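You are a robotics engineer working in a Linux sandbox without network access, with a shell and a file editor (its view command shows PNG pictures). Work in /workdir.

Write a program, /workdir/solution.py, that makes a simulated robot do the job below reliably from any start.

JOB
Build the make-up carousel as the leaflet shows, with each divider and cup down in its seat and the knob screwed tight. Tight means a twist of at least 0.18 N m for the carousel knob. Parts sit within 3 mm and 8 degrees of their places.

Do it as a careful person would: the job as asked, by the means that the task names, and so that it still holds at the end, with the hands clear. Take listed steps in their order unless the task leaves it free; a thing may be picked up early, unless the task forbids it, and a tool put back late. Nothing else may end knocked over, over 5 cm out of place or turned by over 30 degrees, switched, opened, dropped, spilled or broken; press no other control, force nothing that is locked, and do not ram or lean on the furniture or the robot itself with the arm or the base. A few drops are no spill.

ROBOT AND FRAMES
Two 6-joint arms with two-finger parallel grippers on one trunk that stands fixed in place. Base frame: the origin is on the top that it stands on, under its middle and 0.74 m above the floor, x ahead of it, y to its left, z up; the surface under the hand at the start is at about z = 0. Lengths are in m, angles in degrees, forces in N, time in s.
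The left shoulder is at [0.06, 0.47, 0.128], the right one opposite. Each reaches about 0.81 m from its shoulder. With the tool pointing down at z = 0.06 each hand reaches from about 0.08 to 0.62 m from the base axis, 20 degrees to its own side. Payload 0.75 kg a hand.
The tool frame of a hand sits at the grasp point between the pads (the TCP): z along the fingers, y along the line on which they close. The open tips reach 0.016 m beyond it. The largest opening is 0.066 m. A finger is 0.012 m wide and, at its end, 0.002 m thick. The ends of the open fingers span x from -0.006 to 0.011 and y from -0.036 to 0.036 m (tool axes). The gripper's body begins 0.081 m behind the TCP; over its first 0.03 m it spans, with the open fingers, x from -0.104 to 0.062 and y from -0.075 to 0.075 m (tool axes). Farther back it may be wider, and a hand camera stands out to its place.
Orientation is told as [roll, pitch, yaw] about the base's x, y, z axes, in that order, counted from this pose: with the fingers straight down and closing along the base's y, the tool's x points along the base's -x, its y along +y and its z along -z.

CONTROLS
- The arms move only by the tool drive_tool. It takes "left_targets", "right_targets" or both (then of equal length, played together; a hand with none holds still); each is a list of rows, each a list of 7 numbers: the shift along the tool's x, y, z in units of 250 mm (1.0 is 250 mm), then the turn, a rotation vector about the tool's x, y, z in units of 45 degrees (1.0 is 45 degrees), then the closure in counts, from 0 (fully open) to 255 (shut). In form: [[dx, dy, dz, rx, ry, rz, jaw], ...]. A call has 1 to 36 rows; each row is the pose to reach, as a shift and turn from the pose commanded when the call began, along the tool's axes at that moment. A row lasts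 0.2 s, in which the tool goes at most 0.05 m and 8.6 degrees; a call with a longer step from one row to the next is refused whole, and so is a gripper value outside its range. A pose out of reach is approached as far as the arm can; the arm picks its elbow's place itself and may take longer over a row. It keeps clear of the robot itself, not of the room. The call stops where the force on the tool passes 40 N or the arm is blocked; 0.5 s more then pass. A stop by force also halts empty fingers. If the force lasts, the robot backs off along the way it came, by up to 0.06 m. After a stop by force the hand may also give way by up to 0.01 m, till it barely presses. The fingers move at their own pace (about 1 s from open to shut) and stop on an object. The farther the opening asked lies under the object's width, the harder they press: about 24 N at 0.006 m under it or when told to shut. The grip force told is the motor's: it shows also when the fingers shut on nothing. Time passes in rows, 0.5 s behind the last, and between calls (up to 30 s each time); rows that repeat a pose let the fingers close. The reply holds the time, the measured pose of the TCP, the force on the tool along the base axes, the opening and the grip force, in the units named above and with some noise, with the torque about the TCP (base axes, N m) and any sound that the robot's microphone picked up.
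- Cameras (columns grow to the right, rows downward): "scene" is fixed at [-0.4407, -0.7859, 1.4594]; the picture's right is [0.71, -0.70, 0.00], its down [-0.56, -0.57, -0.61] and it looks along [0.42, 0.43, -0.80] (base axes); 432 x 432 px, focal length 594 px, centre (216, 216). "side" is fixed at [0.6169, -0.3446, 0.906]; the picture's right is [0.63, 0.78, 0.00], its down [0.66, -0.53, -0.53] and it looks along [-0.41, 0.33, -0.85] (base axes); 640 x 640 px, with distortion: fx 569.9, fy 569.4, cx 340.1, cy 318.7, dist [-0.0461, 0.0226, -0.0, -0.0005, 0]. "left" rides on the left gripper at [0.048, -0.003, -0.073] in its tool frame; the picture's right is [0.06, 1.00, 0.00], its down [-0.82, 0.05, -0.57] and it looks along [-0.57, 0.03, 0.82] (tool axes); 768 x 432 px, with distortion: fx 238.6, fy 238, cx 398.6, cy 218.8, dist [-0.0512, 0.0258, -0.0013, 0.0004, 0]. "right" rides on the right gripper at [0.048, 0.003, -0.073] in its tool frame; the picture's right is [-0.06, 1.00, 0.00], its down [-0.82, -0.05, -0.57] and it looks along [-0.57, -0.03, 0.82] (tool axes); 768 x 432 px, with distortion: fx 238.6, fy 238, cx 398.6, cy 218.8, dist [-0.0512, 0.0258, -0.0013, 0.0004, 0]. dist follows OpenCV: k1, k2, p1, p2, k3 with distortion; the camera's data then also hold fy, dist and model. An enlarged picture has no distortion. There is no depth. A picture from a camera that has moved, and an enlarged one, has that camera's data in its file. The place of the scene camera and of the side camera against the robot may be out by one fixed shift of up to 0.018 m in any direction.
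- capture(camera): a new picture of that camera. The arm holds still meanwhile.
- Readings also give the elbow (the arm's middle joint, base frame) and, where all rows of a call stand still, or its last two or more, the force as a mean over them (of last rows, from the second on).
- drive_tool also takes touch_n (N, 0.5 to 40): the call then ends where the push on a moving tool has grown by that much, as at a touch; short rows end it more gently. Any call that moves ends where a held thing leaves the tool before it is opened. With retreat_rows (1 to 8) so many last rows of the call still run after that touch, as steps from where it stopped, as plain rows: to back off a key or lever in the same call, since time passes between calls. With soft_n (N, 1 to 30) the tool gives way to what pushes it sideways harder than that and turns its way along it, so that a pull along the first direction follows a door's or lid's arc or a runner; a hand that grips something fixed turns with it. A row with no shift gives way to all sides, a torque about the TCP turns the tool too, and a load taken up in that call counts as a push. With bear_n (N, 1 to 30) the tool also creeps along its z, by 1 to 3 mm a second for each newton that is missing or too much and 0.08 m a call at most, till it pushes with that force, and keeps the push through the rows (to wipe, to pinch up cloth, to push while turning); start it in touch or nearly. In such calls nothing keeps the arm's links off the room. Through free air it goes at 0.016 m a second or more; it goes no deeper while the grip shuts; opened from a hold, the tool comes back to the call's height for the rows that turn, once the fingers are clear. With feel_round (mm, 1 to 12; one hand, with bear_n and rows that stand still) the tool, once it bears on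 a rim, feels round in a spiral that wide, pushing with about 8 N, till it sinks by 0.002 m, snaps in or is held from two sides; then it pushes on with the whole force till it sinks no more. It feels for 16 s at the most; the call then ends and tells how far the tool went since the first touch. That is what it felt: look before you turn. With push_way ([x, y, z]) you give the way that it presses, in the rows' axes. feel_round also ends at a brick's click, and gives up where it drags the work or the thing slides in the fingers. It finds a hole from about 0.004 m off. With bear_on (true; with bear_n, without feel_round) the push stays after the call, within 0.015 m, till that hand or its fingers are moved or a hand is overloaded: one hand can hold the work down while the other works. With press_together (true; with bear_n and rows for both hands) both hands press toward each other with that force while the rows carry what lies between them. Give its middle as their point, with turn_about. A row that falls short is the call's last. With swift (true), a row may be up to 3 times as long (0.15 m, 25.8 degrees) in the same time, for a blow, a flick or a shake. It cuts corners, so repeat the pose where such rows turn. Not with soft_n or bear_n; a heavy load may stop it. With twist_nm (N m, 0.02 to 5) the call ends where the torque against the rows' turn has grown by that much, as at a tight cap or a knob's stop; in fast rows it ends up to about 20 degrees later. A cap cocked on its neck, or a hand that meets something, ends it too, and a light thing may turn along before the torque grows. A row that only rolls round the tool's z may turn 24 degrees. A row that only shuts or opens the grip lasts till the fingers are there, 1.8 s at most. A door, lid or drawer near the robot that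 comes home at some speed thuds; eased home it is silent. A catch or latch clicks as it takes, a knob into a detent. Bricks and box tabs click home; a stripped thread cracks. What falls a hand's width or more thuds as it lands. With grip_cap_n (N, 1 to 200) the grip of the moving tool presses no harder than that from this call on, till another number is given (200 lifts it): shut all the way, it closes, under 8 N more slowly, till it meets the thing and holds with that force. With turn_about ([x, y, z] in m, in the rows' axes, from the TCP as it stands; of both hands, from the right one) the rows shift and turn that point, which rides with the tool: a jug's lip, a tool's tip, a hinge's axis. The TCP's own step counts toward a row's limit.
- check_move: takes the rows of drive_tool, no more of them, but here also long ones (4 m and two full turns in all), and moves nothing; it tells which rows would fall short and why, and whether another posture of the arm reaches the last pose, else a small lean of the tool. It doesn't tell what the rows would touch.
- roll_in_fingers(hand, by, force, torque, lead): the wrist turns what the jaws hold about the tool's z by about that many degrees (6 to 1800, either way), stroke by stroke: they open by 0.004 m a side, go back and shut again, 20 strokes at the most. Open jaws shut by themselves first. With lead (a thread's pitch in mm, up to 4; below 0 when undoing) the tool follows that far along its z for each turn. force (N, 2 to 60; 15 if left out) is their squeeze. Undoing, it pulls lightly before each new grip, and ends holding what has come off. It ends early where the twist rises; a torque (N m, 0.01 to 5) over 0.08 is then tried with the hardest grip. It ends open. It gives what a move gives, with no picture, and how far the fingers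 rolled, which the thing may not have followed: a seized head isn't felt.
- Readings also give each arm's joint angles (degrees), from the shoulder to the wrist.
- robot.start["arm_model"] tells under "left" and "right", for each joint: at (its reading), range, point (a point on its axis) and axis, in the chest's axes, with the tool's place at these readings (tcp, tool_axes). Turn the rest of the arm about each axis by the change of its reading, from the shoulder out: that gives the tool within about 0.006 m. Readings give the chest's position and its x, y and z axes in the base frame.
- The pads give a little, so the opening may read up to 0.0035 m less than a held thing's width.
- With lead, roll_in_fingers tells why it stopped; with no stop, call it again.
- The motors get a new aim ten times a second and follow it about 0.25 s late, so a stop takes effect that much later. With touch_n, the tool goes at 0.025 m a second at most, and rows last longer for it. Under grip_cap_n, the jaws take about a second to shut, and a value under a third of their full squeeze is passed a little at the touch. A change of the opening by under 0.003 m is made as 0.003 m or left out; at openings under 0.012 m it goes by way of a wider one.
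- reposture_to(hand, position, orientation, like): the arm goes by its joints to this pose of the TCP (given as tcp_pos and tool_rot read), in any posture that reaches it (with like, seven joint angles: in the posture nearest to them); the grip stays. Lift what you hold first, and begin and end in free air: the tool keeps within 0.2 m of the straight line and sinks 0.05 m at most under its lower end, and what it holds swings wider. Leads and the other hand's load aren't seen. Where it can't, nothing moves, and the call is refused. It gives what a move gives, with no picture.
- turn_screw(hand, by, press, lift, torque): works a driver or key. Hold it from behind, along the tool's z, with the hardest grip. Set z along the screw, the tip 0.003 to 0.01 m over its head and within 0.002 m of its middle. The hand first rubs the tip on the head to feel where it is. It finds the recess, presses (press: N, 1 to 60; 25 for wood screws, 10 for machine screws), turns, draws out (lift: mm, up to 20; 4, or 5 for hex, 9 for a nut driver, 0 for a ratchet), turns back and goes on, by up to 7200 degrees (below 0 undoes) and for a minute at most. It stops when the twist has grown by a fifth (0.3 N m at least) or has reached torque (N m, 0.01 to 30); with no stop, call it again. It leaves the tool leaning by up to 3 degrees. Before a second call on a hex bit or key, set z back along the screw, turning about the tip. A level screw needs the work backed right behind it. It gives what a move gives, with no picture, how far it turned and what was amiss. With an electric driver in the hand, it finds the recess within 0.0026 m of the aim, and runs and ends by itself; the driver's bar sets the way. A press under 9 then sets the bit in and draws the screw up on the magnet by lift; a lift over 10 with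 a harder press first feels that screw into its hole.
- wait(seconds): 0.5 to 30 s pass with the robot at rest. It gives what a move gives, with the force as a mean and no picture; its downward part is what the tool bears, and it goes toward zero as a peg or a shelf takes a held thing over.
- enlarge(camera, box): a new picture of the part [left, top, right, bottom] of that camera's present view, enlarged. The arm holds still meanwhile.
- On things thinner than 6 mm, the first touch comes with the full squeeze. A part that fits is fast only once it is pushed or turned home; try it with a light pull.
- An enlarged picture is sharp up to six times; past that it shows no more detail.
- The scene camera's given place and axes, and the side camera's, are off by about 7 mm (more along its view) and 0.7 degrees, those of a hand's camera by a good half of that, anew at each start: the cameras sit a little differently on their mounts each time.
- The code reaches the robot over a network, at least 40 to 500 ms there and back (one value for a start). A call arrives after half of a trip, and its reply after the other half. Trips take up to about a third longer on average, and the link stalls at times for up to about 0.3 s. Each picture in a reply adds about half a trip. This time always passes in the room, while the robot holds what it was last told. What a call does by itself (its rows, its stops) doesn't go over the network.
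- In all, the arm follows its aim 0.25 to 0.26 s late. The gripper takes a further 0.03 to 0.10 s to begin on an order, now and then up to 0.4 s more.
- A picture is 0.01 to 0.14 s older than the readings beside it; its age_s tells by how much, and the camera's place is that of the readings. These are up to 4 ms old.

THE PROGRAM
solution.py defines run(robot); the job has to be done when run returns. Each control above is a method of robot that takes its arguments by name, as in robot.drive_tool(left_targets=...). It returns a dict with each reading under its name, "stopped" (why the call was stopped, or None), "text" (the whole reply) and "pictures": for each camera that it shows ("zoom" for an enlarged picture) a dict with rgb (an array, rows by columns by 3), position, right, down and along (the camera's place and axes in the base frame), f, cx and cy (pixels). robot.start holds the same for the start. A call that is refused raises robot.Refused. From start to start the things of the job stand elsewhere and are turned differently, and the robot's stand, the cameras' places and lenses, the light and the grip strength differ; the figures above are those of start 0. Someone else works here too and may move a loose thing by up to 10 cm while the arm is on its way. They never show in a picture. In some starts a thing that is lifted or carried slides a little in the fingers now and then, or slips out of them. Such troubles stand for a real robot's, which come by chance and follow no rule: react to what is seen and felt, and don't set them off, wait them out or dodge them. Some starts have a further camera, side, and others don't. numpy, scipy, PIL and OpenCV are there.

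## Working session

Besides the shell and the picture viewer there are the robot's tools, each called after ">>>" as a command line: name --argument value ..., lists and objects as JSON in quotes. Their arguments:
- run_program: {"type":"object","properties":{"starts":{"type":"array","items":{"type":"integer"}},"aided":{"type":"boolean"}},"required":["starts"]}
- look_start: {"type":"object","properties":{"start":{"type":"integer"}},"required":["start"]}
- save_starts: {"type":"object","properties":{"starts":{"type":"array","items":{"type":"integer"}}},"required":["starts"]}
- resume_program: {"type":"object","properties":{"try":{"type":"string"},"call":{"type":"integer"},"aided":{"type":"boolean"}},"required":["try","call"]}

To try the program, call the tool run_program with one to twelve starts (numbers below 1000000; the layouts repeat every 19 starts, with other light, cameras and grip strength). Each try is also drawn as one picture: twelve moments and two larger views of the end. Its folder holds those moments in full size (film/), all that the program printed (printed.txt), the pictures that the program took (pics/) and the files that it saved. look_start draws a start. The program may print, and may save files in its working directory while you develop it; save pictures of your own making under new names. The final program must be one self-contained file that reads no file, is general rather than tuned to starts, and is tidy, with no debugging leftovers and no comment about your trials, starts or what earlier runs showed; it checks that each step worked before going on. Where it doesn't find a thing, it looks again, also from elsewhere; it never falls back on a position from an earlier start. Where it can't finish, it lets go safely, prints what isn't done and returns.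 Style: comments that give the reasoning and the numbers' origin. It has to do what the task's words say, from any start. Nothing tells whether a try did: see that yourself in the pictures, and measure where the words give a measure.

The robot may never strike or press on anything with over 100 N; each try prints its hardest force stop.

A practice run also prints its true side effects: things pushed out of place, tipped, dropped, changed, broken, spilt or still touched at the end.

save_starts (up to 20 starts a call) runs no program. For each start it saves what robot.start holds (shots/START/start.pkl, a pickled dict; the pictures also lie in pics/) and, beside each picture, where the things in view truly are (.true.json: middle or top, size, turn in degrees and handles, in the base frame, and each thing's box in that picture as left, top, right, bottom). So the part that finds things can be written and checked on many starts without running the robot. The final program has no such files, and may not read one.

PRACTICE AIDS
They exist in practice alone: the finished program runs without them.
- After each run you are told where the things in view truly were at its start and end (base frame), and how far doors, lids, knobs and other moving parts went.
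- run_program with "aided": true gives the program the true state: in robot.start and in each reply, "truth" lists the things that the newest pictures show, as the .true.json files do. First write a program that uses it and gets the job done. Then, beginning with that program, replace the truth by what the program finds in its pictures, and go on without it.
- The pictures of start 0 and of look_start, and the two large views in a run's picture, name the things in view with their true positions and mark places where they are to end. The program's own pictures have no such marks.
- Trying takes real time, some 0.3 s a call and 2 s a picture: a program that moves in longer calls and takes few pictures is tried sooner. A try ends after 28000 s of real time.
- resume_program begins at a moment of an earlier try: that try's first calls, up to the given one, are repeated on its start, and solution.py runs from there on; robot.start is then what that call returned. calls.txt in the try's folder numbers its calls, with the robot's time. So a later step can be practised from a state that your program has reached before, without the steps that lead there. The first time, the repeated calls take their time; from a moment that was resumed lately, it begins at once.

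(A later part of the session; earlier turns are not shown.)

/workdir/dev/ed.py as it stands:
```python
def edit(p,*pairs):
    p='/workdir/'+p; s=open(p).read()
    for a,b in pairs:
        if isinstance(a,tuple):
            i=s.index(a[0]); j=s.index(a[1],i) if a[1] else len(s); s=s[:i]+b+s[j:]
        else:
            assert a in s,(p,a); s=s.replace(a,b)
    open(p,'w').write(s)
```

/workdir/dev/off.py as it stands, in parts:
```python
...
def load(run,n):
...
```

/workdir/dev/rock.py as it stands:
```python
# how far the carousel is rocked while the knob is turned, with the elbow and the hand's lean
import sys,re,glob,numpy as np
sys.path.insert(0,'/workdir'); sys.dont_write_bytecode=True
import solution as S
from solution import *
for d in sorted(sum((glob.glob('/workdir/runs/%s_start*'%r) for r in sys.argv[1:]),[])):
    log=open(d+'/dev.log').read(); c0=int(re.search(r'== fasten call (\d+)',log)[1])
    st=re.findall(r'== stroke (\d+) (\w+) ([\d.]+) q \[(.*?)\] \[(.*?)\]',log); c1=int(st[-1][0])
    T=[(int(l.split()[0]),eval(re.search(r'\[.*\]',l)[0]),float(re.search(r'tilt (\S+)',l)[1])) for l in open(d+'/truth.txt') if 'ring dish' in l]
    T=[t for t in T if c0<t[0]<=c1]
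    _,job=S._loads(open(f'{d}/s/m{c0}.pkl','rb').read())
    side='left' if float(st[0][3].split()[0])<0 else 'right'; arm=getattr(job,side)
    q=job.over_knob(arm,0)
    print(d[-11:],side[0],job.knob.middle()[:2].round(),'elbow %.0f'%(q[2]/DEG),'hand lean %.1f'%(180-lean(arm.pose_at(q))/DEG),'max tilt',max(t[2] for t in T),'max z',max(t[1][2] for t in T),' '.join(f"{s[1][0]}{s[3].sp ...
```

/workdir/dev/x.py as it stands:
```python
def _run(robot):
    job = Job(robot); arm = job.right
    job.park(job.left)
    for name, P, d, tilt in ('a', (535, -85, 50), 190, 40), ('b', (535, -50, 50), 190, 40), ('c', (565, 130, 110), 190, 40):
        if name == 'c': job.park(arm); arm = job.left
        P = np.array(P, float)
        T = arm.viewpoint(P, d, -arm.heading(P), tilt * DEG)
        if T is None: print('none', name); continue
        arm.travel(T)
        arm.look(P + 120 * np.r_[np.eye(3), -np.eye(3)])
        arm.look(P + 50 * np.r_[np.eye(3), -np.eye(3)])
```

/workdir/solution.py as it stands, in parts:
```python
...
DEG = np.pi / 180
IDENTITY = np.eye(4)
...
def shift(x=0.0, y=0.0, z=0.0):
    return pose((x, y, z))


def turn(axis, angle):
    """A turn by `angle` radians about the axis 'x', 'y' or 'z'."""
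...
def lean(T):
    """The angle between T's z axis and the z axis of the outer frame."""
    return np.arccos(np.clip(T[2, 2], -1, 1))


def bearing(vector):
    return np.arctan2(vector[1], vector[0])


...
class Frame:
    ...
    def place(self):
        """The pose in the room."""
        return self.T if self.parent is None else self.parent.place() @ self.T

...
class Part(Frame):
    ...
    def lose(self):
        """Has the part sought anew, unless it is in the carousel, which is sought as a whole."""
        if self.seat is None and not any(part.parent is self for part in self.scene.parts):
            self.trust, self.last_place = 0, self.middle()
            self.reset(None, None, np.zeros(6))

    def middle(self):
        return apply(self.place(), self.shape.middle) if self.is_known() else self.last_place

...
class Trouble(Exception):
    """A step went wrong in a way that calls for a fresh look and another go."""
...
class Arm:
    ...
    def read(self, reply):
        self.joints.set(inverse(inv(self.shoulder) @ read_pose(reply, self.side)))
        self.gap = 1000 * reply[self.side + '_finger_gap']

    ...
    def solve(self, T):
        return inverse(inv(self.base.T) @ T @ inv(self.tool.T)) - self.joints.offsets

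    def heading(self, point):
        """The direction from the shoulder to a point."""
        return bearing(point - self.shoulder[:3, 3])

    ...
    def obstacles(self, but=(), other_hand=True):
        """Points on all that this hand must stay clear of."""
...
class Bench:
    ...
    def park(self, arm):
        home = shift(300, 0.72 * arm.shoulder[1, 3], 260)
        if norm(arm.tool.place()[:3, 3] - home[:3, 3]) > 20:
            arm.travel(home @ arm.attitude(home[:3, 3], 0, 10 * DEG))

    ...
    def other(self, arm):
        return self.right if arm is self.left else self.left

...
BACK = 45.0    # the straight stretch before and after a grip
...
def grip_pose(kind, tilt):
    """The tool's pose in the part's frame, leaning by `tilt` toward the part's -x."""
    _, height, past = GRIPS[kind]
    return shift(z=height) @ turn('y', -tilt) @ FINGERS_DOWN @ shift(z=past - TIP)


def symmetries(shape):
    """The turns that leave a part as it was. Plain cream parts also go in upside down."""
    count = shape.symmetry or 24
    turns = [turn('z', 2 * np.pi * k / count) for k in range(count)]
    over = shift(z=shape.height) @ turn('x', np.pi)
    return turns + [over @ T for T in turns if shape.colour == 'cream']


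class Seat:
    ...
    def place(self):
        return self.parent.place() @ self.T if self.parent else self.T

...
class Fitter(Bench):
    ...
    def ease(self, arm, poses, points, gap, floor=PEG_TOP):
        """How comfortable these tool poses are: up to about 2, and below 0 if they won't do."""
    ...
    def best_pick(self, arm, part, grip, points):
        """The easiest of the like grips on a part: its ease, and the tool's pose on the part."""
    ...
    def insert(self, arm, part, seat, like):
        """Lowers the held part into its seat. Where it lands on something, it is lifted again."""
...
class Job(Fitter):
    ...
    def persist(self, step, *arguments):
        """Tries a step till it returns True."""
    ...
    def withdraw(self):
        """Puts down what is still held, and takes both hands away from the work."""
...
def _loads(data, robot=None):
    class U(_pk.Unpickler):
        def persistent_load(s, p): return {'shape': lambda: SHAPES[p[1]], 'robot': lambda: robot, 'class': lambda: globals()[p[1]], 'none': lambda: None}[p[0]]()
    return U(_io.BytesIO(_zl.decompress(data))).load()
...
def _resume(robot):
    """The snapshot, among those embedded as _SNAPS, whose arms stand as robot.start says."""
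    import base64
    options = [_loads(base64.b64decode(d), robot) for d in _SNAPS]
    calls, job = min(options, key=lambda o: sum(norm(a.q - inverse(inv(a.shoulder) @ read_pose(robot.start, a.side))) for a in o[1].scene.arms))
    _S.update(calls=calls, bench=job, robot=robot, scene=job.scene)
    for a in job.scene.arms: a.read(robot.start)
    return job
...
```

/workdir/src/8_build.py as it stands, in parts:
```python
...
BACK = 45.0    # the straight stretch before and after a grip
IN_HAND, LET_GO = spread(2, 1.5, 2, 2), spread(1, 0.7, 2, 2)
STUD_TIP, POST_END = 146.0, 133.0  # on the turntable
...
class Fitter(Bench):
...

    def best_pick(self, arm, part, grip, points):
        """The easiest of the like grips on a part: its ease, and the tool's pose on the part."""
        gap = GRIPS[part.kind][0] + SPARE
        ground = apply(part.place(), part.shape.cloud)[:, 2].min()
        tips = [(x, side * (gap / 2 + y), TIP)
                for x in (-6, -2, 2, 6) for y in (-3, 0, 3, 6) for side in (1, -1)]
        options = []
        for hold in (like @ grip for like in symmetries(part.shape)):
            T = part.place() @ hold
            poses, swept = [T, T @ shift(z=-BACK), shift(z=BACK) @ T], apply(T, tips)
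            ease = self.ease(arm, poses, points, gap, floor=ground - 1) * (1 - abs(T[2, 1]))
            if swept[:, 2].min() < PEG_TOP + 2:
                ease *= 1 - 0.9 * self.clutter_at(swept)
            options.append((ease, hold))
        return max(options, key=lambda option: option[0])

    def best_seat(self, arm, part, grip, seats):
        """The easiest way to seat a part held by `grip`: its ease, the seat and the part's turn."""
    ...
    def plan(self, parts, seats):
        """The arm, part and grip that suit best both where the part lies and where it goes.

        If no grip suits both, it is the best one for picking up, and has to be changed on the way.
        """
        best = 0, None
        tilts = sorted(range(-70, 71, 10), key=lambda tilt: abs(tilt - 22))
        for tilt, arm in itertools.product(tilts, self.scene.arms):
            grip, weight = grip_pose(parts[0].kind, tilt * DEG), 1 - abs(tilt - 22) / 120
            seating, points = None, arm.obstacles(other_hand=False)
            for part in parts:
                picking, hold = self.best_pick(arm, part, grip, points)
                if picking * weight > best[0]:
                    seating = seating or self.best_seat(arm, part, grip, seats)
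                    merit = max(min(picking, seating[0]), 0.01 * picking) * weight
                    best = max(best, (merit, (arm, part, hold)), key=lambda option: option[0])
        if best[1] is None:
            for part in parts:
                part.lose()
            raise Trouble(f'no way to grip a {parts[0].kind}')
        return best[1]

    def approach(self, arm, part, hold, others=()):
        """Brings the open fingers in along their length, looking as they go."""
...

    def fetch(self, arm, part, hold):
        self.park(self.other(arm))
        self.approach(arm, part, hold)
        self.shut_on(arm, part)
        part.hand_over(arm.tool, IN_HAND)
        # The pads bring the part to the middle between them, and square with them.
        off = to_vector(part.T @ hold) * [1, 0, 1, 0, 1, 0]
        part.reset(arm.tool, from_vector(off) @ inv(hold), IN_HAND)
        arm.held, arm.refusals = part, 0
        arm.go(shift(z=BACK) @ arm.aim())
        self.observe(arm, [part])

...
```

```bash
cd /workdir; cat > /tmp/h2.py <<'E'
import sys; sys.path.insert(0,'/workdir')
import solution as S, numpy as np, itertools, os
from solution import *
os.chdir('/tmp')
calls, job = S._loads(open('/workdir/runs/051_start133/s/249.pkl','rb').read())
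part=job.dish
def best(T0, skews):
    b=(-1,None)
    for arm in job.scene.arms:
        pts=arm.obstacles([part],other_hand=False)
        for like in symmetries(part.shape):
          for sk in skews:
            for tilt in range(10,71,10):
                T=T0@like@turn('z',sk*DEG)@grip_pose('dish',tilt*DEG)
                if abs((bearing(-T[:3,0])-arm.heading(T[:3,3])+np.pi)%(2*np.pi)-np.pi)>1.9: continue
                e=job.ease(arm,[T,T@shift(z=-BACK),shift(z=BACK)@T],pts,34,floor=-1)
                if e>b[0]: b=(e,arm.side,sk,tilt)
    return b
T0=part.place()
for sk in range(-45,45,10): print(sk,best(T0,[sk]))
c=job.foot.middle()
for y in range(-120,181,30):
    row=[]
    for x in range(200,491,30):
        if norm([x-c[0],y-c[1]])<116: row.append('    .    '); continue
        T=shift(x,y,0)@turn('z',5*DEG)
        e0=best(T,[0])[0]; e1=max(e0,best(T,[-30,-15,15,30])[0]) if e0<.5 else e0
        row.append(f'{e0:4.1f}/{e1:4.1f}')
    print(f'{y:4d}',' '.join(row),flush=True)
E
time python3 /tmp/h2.py; python3 - <<'E'
import json,glob
for s in range(19):
    for f in glob.glob(f'/workdir/shots/{s}/**/*scene*.true.json',recursive=True)[:1]:
        t=json.load(open(f)); t=t if isinstance(t,list) else t.get('things')
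        print(s,[(x['name'][:7],[round(1000*v) for v in x['centre'][:2]]) for x in t if any(k in x['name'] for k in('leaf','foot','dish','knob'))], [x.get('size') for x in t if 'leaf' in x['name']])
E
```

```text
-45 (-1, None)
-35 (-1, None)
-25 (-1, None)
-15 (np.float64(1.2062873475530431), 'right', -15, 40)
-5 (-1, None)
5 (-1, None)
15 (-1, None)
25 (-1, None)
35 (-1, None)
-120  1.7/ 1.7  1.7/ 1.7  1.6/ 1.6  1.5/ 1.5  1.5/ 1.5  1.5/ 1.5  1.5/ 1.5  1.6/ 1.6  1.6/ 1.6  1.5/ 1.5
 -90  1.7/ 1.7  1.7/ 1.7  1.4/ 1.4  1.3/ 1.3  1.3/ 1.3  1.3/ 1.3  1.3/ 1.3  1.3/ 1.3  1.6/ 1.6  1.5/ 1.5
 -60  1.7/ 1.7  1.5/ 1.5     .         .         .         .         .      1.3/ 1.3  0.8/ 0.8  1.4/ 1.4
 -30  1.5/ 1.5     .         .         .         .         .         .         .      1.5/ 1.5 -1.0/ 1.2
   0  0.9/ 0.9     .         .         .         .         .         .         .      1.2/ 1.2 -1.0/ 1.1
  30  0.9/ 0.9     .         .         .         .         .         .         .         .     -1.0/-1.0
  60  1.3/ 1.3     .         .         .         .         .         .         .      0.9/ 0.9  1.2/ 1.2
  90  1.6/ 1.6     .         .         .         .         .         .         .      1.3/ 1.3  1.4/ 1.4
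 120  1.7/ 1.7  1.7/ 1.7     .         .         .         .         .      1.5/ 1.5  1.6/ 1.6  1.5/ 1.5
 150  1.7/ 1.7  1.7/ 1.7  1.4/ 1.4  1.1/ 1.1  1.3/ 1.3  1.3/ 1.3  1.3/ 1.3  1.6/ 1.6  1.6/ 1.6  1.5/ 1.5
 180  1.7/ 1.7  1.7/ 1.7  1.6/ 1.6  1.5/ 1.5  1.5/ 1.5  1.5/ 1.5  1.5/ 1.5  1.6/ 1.6  1.6/ 1.6  1.5/ 1.5
0 [('carouse', [330, 24]), ('ring di', [471, -64]), ('carouse', [482, 49])] []
1 [('carouse', [255, 72]), ('ring di', [388, -2]), ('carouse', [427, -94])] []
2 [('carouse', [252, 37]), ('ring di', [408, -23]), ('carouse', [406, -148])] []
3 [('carouse', [257, 38]), ('ring di', [347, -99]), ('carouse', [374, 36])] []
4 [('carouse', [343, 31]), ('ring di', [406, -97]), ('carouse', [328, -111])] []
5 [('carouse', [322, 80]), ('ring di', [423, -51]), ('carouse', [454, 82])] []
6 [('carouse', [315, -17]), ('ring di', [440, -24]), ('carouse', [440, -94])] []
7 [('carouse', [324, -19]), ('ring di', [452, -165]), ('carouse', [477, -11])] []
8 [('carouse', [258, 36]), ('ring di', [397, -54]), ('carouse', [387, -125])] []
9 [('carouse', [322, 30]), ('ring di', [445, 10]), ('carouse', [483, -87])] []
10 [('carouse', [323, -13]), ('ring di', [396, -141]), ('carouse', [454, 1])] []
11 [('carouse', [226, 46]), ('ring di', [400, 49]), ('carouse', [365, -70])] []
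12 [('carouse', [335, 76]), ('ring di', [458, -77]), ('carouse', [459, 46])] []
13 [('carouse', [376, -27]), ('ring di', [438, -140]), ('carouse', [362, -135])] []
14 [('carouse', [307, -32]), ('ring di', [452, 10]), ('carouse', [476, -79])] []
15 [('carouse', [320, 68]), ('ring di', [448, -21]), ('carouse', [422, 124])] []
16 [('carouse', [294, -12]), ('ring di', [459, -182]), ('carouse', [423, -60])] []
17 [('carouse', [277, 35]), ('ring di', [392, 80]), ('carouse', [360, -124])] []
18 [('carouse', [274, 32]), ('ring di', [352, -93]), ('carouse', [414, 68])] []
real	0m7.521s
user	0m7.676s
sys	0m0.048s
```

```bash
cd /workdir; cat > /tmp/h3.py <<'E'
import sys; sys.path.insert(0,'/workdir')
import solution as S, numpy as np, itertools, os
from solution import *
os.chdir('/tmp')
calls, job = S._loads(open('/workdir/runs/051_start133/s/249.pkl','rb').read())
rng=np.random.default_rng(0)
L=[(330,24,471,-64,482,49),(255,72,388,-2,427,-94),(252,37,408,-23,406,-148),(257,38,347,-99,374,36),(343,31,406,-97,328,-111),(322,80,423,-51,454,82),(315,-17,440,-24,440,-94),(324,-19,452,-165,477,-11),(258,36,397,-54,387,-125),(322,30,445,10,483,-87),(323,-13,396,-141,454,1),(226,46,400,49,365,-70),(335,76,458,-77,459,46),(376,-27,438,-140,362,-135),(307,-32,452,10,476,-79),(320,68,448,-21,422,124),(294,-12,459,-182,423,-60),(277,35,392,80,360,-124),(274,32,352,-93,414,68)]
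kind=sys.argv[1]; part=job.kit[kind][0]
def ok(skews):
    for arm in job.scene.arms:
        pts=arm.obstacles([p for p in (job.dish,job.knob) if p is not part],other_hand=False)
        for sk in skews:
            for tilt in range(10,71,10):
                if job.best_pick(arm,part,turn('z',sk*DEG)@grip_pose(kind,tilt*DEG),pts)[0]>0: return True
    return False
n=0; bad=[0,0,0]
while n<400:
    l=L[rng.integers(19)]; c=np.array(l[:2]); p=np.array(l[2:4] if kind=='dish' else l[4:])
    a=rng.uniform(0,6.283); p=p+rng.uniform(40,100)*np.array([np.cos(a),np.sin(a)])
    if norm(p-c)<90+part.shape.radius or p[0]+part.shape.radius>503: continue
    n+=1
    job.foot.T=shift(*c,0)@turn('z',rng.uniform(0,6.283)); part.T=shift(*p,0)@turn('z',rng.uniform(0,6.283))
    if not ok([0]):
        r=[True,not ok([15,-15]),not ok([10,-10,20,-20])]; bad=[b+x for b,x in zip(bad,r)]; print(kind,c,p.round(),r)
print(kind,n,bad)
E
(python3 /tmp/h3.py dish | tail -40) & (python3 /tmp/h3.py knob | tail -12); wait
```

```text
dish [315 -17] [471. -54.] [True, False, False]
dish [376 -27] [ 371. -148.] [True, False, False]
dish [322  30] [428. -39.] [True, False, False]
dish [307 -32] [473. -39.] [True, False, False]
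dish [343  31] [458. -37.] [True, True, False]
dish [315 -17] [418.  61.] [True, False, False]
dish [315 -17] [442.  20.] [True, False, False]
dish [315 -17] [469.  10.] [True, False, False]
dish [324 -19] [444. -86.] [True, False, False]
dish [320  68] [401. -18.] [True, True, False]
dish [258  36] [313. -80.] [True, False, False]
dish [335  76] [426. -16.] [True, False, False]
dish [330  24] [430. -42.] [True, True, False]
dish [330  24] [464.  -6.] [True, True, True]
dish [343  31] [471. -32.] [True, False, False]
dish [315 -17] [461.  21.] [True, True, True]
dish [258  36] [380.  35.] [True, False, False]
dish [315 -17] [407.  63.] [True, False, False]
dish [322  80] [462.  31.] [True, False, False]
dish [255  72] [396.  59.] [True, False, False]
dish [320  68] [454.  24.] [True, True, False]
dish 400 [21, 6, 2]
knob [320  68] [427.  65.] [True, True, False]
knob [320  68] [418.  26.] [True, True, False]
knob [324 -19] [431. -22.] [True, True, True]
knob 400 [3, 3, 1]
```

```bash
cd /workdir; python3 dev/rock.py 051 | tail -14; grep -c "!!" runs/051_*/dev.log; grep -h "!!" runs/051_start1[3468][0-24-9]*/dev.log runs/051_start203/dev.log | sort | uniq -c; cat dev/mk.py
```

```text
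51_start131 l [275.  33.] elbow 47 hand lean 0.0 max tilt 0.0 max z 153 F147 F147 F147 T-66 [F31] [T3]
51_start132 l [304.  22.] elbow 37 hand lean 0.0 max tilt 1.0 max z 151 F147 F147 F147 T-48 [T24]
runs/051_start131/dev.log:0
runs/051_start132/dev.log:0
runs/051_start133/dev.log:10
runs/051_start134/dev.log:0
runs/051_start135/dev.log:1
runs/051_start136/dev.log:1
runs/051_start137/dev.log:2
runs/051_start139/dev.log:1
runs/051_start146/dev.log:1
runs/051_start165/dev.log:0
runs/051_start184/dev.log:0
runs/051_start203/dev.log:0
      1 !! TROUBLE the carousel has been moved
      2 !! TROUBLE the cup has been moved
      1 !! TROUBLE the cup tray has been moved
      1 !! TROUBLE the divider has been moved
      1 !! TROUBLE the ring has slipped out
# mk.py OUT.py BODY.py RUN/START:CALL ... : an extra dev file with embedded snapshots
import sys,base64
s=open(sys.argv[2]).read()+'\n_SNAPS = [\n'
for a in sys.argv[3:]:
    r,c=a.split(':'); s+=repr(base64.b64encode(open(f'/workdir/runs/{r.replace("/","_start")}/s/m{c}.pkl','rb').read()).decode())+',\n'
open(sys.argv[1],'w').write(s+']\n')Traceback (most recent call last):
  File "/workdir/dev/rock.py", line 7, in <module>
    log=open(d+'/dev.log').read(); c0=int(re.search(r'== fasten call (\d+)',log)[1])
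                                          ~~~~~~~~~~~~~~~~~~~~~~~~~~~~~~~~~~~~~~^^^
TypeError: 'NoneType' object is not subscriptable
```

```bash
cd /workdir; python3 - <<'E'
import sys; sys.path.insert(0,'dev')
from ed import edit
edit('src/8_build.py',
 ("    def best_pick(self, arm, part, grip, points):\n", "    def best_pick(self, arm, part, grip, points, skew=IDENTITY):\n"),
 ("            T = part.place() @ hold\n            poses, swept", "            T = part.place() @ skew @ hold\n            poses, swept"),
 ("""        for tilt, arm in itertools.product(tilts, self.scene.arms):
            grip, weight = grip_pose(parts[0].kind, tilt * DEG), 1 - abs(tilt - 22) / 120
            seating, points = None, arm.obstacles(other_hand=False)
            for part in parts:
                picking, hold = self.best_pick(arm, part, grip, points)
                if picking * weight > best[0]:
                    seating = seating or self.best_seat(arm, part, grip, seats)
                    merit = max(min(picking, seating[0]), 0.01 * picking) * weight
                    best = max(best, (merit, (arm, part, hold)), key=lambda option: option[0])
        if best[1] is None:
            for part in parts:
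                part.lose()
            raise Trouble(f'no way to grip a {parts[0].kind}')
        return best[1]
""", """        for skew in SKEWS:
            for tilt, arm in itertools.product(tilts, self.scene.arms):
                grip, weight = grip_pose(parts[0].kind, tilt * DEG), 1 - abs(tilt - 22) / 120
                seating, points = None, arm.obstacles(other_hand=False)
                for part in parts:
                    picking, hold = self.best_pick(arm, part, grip, points, skew)
                    if picking * weight > best[0]:
                        seating = seating or self.best_seat(arm, part, grip, seats)
                        merit = max(min(picking, seating[0]), 0.01 * picking) * weight
                        if merit > best[0]:
                            best = merit, (arm, part, hold, skew)
            if best[1]:
                return best[1]
        for part in parts:
            part.lose()
        raise Trouble(f'no way to grip a {parts[0].kind}')
"""),
 ("""    def fetch(self, arm, part, hold):
        self.park(self.other(arm))
        self.approach(arm, part, hold)
""", """    def fetch(self, arm, part, hold, skew):
        self.park(self.other(arm))
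        self.approach(arm, part, skew @ hold)
"""),
 ("IN_HAND, LET_GO =", """# Where there is no room to come square to a part, the fingers come askew and turn it as they shut.
# Beyond some 20 degrees their friction would hold a square hub by its corners instead.
SKEWS = [turn('z', angle * DEG) for angle in (0, 10, -10, 20, -20)]
IN_HAND, LET_GO ="""))
E
./build.sh; awk 'length>100' src/*.py; cat build.sh; ls dev; cat > /tmp/h4.py <<'E'
import sys; sys.path.insert(0,'/workdir')
import solution as S, numpy as np, os
from solution import *
os.chdir('/tmp')
calls, job = S._loads(open('/workdir/runs/051_start133/s/249.pkl','rb').read())
arm,part,hold,skew=job.plan([job.dish],job.steps[-2][1])
print(arm.side, bearing(skew[:,0])/DEG, 180-lean(hold)/DEG, arm.solve(part.place()@skew@hold)/DEG)
print(job.best_seat(arm,part,hold,job.steps[-2][1])[0])
E
python3 /tmp/h4.py; ls runs/051_start133/s | grep m1
```

```text
#!/bin/bash
# build.sh [final] : joins src/*.py into solution.py, with the development tail unless "final"
cd /workdir; cat src/[0-9]*.py > solution.py; [ "$1" = final ] || cat dev/tail.py $1 >> solution.py
python3 -c "import sys; sys.dont_write_bytecode=True; import solution"
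V.pkl
V2.pkl
V3.pkl
V4.pkl
__pycache__
base0.py
c.sh
chk.py
div.py
ed.py
fit0.py
geo.py
inject.py
j.py
kin0.py
lat.py
lean.py
leanoff.py
mk.py
moved.py
off.py
pinch_map.py
rbias.py
rock.py
s.sh
seg.sh
sheet.py
shp.py
steady_map.py
sum.sh
sv.py
t1.py
t10.py
t11.py
t2.py
t20.py
t21.py
t22.py
t23.py
t24.py
t25.py
t26.py
t27.py
t28.py
t29.py
t3.py
t30.py
t31.py
t32.py
t33.py
t34.py
t4.py
t40.py
t41.py
t42.py
t5.py
t6.py
t7.py
t8.py
t9.py
tail.py
trunk.py
undo.py
wide.py
x.py
x_body.py
x_knob.py
x_servo.py
x_survey.py
x_true.py
x_trunk.py
right -10.0 19.99999999999997 [ 45.59  62.95  38.39  10.6   64.12 -41.72]
1.4586132577536939
m1058.pkl
m1120.pkl
m1129.pkl
m1139.pkl
m1147.pkl
m1155.pkl
m1163.pkl
m1171.pkl
m1179.pkl
m1187.pkl
m1195.pkl
m130.pkl
m191.pkl
```

```bash
cd /workdir; cat dev/x_true.py | head -30; cat > dev/x_rest.py <<'E'
def _run(robot):
    job = _resume(robot)
    for kind, seats in job.steps:
        for seat in seats:
            if any(s.part is None for s in seats):
                job.persist(job.fill, kind, seats)
    job.persist(job.fasten)
    job.persist(job.true_up)
    job.withdraw()
E
python3 dev/mk.py dev/x.py dev/x_rest.py 051/133:1129; ./build.sh dev/x.py; wc solution.py
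```

```text
def _run(robot):
    job = _resume(robot); job.slots = job.steps[3][1]
    job.persist(job.true_up); job.withdraw()
  2297  13649 449268 solution.py
```

>>> resume_program --try "051_start133" --call 1129 --aided true

```text
start 133: the program ran to its end; ended at 2418 s after 316 calls; force stops 0; side effects: none; picture: runs/052_start133/film.png
truly, at the start (base frame, m): carousel foot middle [0.33, 0.024, 0.026], turned -95.0 degrees; glide ring middle [0.259, 0.141, 0.011], turned -18.0 degrees; turntable tray middle [0.391, 0.271, 0.079], turned -87.0 degrees; carousel divider middle [0.231, 0.374, 0.035], turned 3.0 degrees; carousel divider middle [0.233, 0.324, 0.035], turned 3.0 degrees; carousel divider middle [0.235, 0.274, 0.035], turned 3.0 degrees; carousel divider middle [0.237, 0.224, 0.035], turned 3.0 degrees; carousel sleeve middle [0.275, -0.087, 0.023], turned -70.0 degrees; cup tray middle [0.408, -0.257, 0.016], turned -90.0 degrees; brush cup middle [0.181, -0.156, 0.027], turned 139.0 degrees; brush cup middle [0.258, -0.153, 0.029], turned -70.0 degrees; brush cup middle [0.221, -0.249, 0.029], turned 170.0 degrees; brush cup middle [0.225, -0.376, 0.023], turned 96.0 degrees; carousel sleeve middle [0.422, -0.15, 0.023], turned 131.0 degrees; ring dish middle [0.471, -0.063, 0.013], turned -179.0 degrees; carousel knob middle [0.482, 0.049, 0.016], turned 162.0 degrees
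truly, at the end (base frame, m): carousel foot middle [0.331, 0.025, 0.026], turned -95.0 degrees; glide ring middle [0.331, 0.024, 0.021], turned -40.0 degrees; turntable tray middle [0.331, 0.025, 0.098], turned -87.0 degrees; carousel divider middle [0.28, 0.023, 0.057], turned 3.0 degrees; carousel divider middle [0.381, 0.027, 0.057], turned -177.0 degrees; carousel divider middle [0.329, 0.075, 0.057], turned -88.0 degrees; carousel divider middle [0.333, -0.023, 0.057], turned 92.0 degrees; carousel sleeve middle [0.331, 0.025, 0.072], turned 1.0 degrees; cup tray middle [0.331, 0.025, 0.099], turned -89.0 degrees; brush cup middle [0.295, 0.06, 0.115], turned -23.0 degrees; brush cup middle [0.297, -0.011, 0.115], turned -71.0 degrees; brush cup middle [0.367, -0.009, 0.115], turned -162.0 degrees; brush cup middle [0.365, 0.061, 0.115], turned 51.0 degrees; carousel sleeve middle [0.331, 0.025, 0.126], turned -178.0 degrees; ring dish middle [0.331, 0.025, 0.151], turned -178.0 degrees; carousel knob middle [0.331, 0.025, 0.174], turned 50.0 degrees
```

```bash
cd /workdir; grep -n "== \|!!" runs/052_start133/dev.log | head -40; grep dish runs/052_start133/truth.txt | head -8; grep -n "jaw" runs/052_start133/dev.log | head -4
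```

```text
1:== mount dish call 1129
12:== fetch dish right [468.   1.   7.] tilt 20 q [ 45.  66.  32.  13.  70. -53.]
38:== insert dish in hand [-2.27 -0.24 -0.12  0.15 -0.05  0.37]
116:== mount knob call 1194
117:== fetch knob right [129. 159.  15.] tilt 20 q [84. 62. 40. -1. 59. -5.]
149:== insert knob in hand [-1.42 -0.62 -5.81 -4.82 -0.02  1.74]
234:== fasten call 1260
235:== pinch call 1260
266:== pinched right 1281
307:== stroke 1308 False 0.1 q [-60.  48.  32.   3.  99. 147.] [-0.02  0.39 -0.53]
322:== stroke 1322 False 0.1 q [-60.  48.  32.   3. 100. 147.] [-0.03  0.33 -1.18]
334:== stroke 1333 False 0.1 q [-60.  47.  32.   3.  99. 147.] [-0.09  0.29 -1.9 ]
343:== stroke 1341 False 0.1 q [-60.  48.  32.   3.  99. 147.] [-0.1   0.29 -2.66]
352:== stroke 1349 False 0.1 q [-60.  48.  32.   3.  99. 147.] [-0.13  0.31 -3.64]
369:== stroke 1365 False 0.1 q [-60.  47.  33.   3.  98. 147.] [-0.15  0.3  -4.37]
388:== stroke 1383 False 0.1 q [-60.  48.  31.   3.  99. 147.] [-0.28  0.23 -4.98]
410:== stroke 1401 True 0.1 q [-60.  48.  33.   2.  99. -64.] [-0.31  0.18 -5.92]
423:== stroke 1407 True 0.28 q [-60.  47.  33.   3.  98.  28.] [-0.36  0.25 -6.4 ]
440:== leaning call 1421
492:== LEAN az -177 [1.15 0.05 0.2 ] 0.2 sd 0.3 true [0]
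493:== LEAN az -87 [-1.29 -0.37  0.03] 0.2 sd 0.3 true [0]
494:== LEAN az 3 [-0.18 -0.44  0.07] 0.3 sd 1.0 true [0]
495:== LEAN az 93 [-0.7   0.21 -0.05] 0.2 sd 0.3 true [0]
1130 ring dish [472, -4, 8] tilt 0 yaw -175.0
1151 ring dish [472, -3, 8] tilt 0 yaw -175.0
1154 ring dish [472, -1, 8] tilt 0 yaw 174.0
1155 ring dish [470, -4, 41] tilt 1 yaw 174.0
1157 ring dish [327, 25, 196] tilt 0 yaw -176.0
1158 ring dish [327, 25, 197] tilt 0 yaw -176.0
1161 ring dish [329, 24, 197] tilt 0 yaw -176.0
1162 ring dish [330, 24, 194] tilt 0 yaw -176.0
14:   jaw 1137 right 34.0 -> 34.3 grip 0.1
34:   jaw 1154 right 0.0 -> 21.1 grip 33.0
106:   jaw 1191 right 34.0 -> 34.0 grip 0.1
119:   jaw 1196 right 42.0 -> 42.2 grip 0.0
```

View /workdir/runs/052_start133/film.png

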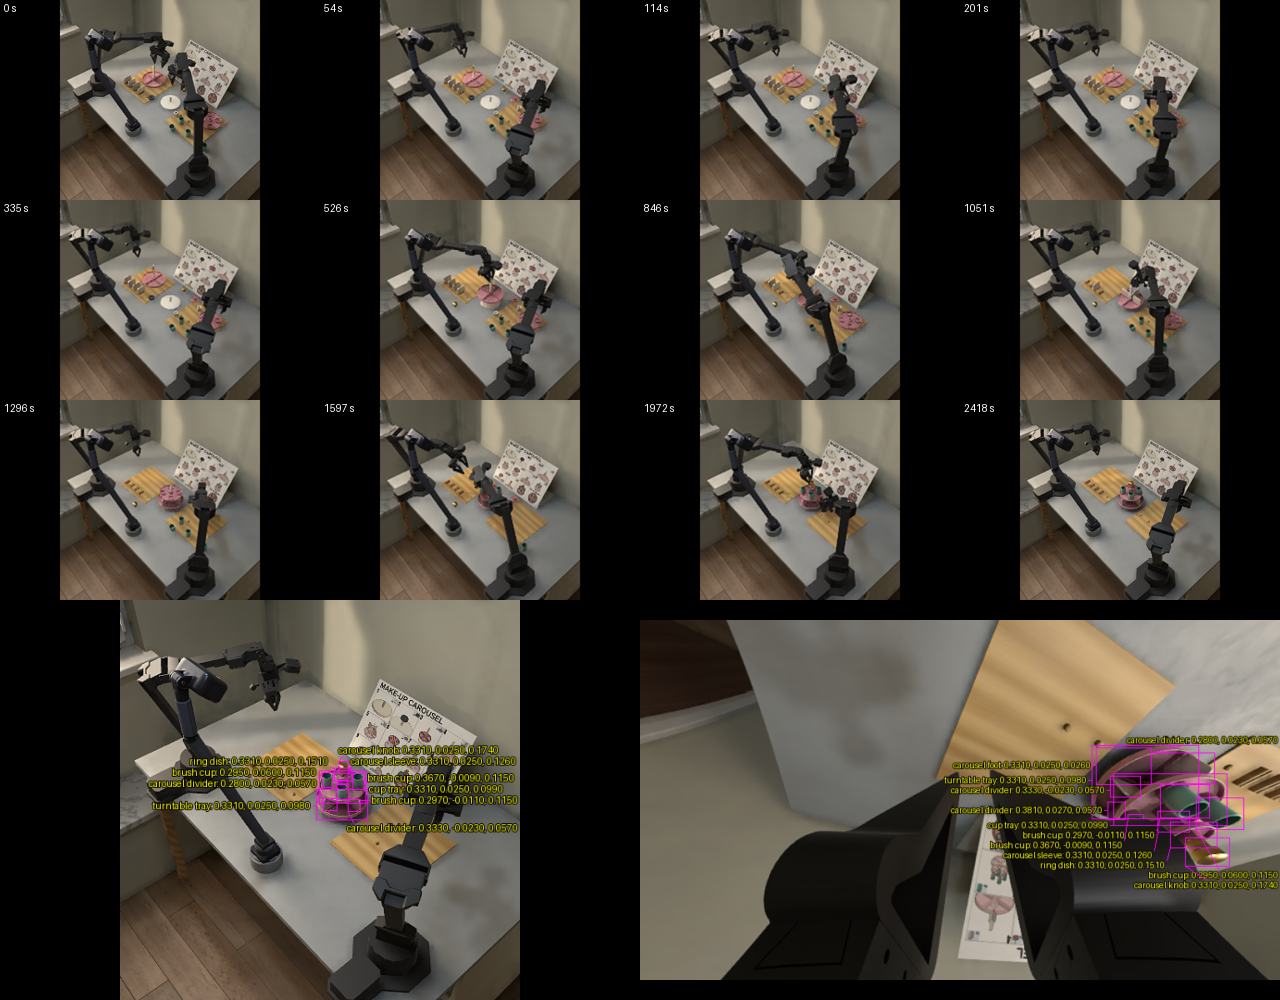

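```bash
cd /workdir; ./build.sh final; awk 'length>100' solution.py; wc solution.py; cat src/0_doc.py; grep -n -i "truth\|open(\|pickle\|debug\|trial\|start [0-9]\|earlier run\|print(" solution.py; python3 -m pyflakes solution.py 2>&1 | head; cp solution.py solution_053.py.txt; rm -rf src_bak_053; cp -r src src_bak_053; cat /tmp/d.py
```

```text
 2111 12318 99834 solution.py
"""Builds the make-up carousel in the leaflet's order, and screws its knob tight.

The arms' readings are millimetres and degrees off, which is more than the parts' fits allow. So
all is done by the hand cameras: the edges of each part's shape are matched with enlarged pictures,
and one Kalman filter learns from these matches both where the parts are and how the arms err.
A part is measured against its seat before it goes in, and again once it has been let go; the
dividers, which can tip in their slots, once more at the end. A step that goes wrong raises
Trouble; the hands then draw back, look again and try another grip.
"""
2110:        print(f'Stopped because {trouble}. Still to do: {", ".join(job.undone())}.')
python3.13: No module named pyflakes
import numpy as np
D={107:((264,83,-71),[(247,130),(216,67),(279,37),(310,99)]),
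108:((381,-32,-93),[(333,-30),(376,-81),(381,18),(431,-32)]),
109:((306,-31,178),[(257,-29),(304,-81),(355,-33),(308,18)]),
110:((321,68,-89),[(320,117),(271,68),(321,18),(370,69)]),
111:((293,-12,-89),[(243,-14),(294,-63),(343,-12),(292,37)]),
112:((279,37,-164),[(265,85),(326,51),(231,20),(292,-9)]),
113:((275,33,107),[(261,81),(323,48),(227,19),(289,-13)]),
114:((330,25,-94),[(280,29),(379,21),(326,-22),(334,73)]),
115:((256,73,-70),[(239,119),(303,88),(209,56),(272,28)]),
116:((253,39,-89),[(252,86),(301,39),(204,38),(253,-9)]),
117:((258,41,19),[(304,57),(242,87),(212,25),(274,-4)]),
118:((343,30,-179),[(343,80),(392,31),(293,30),(344,-19)])}
R=[]
for s,((x,y,a),ds) in D.items():
    o=[]
    for p in ds:
        v=np.array(p)-[x,y]; an=np.degrees(np.arctan2(v[1],v[0]))-a; an=(an+45)%90-45
        r=np.hypot(*v); dr=r*np.cos(np.radians(an))-49.5; dt=r*np.sin(np.radians(an)); R.append(dr)
        o.append(f'{dr:+.1f}/{dt:+.1f}={np.hypot(dr,dt):.1f}')
    print(s,'  '.join(o))
print(np.mean(R),np.std(R))
```

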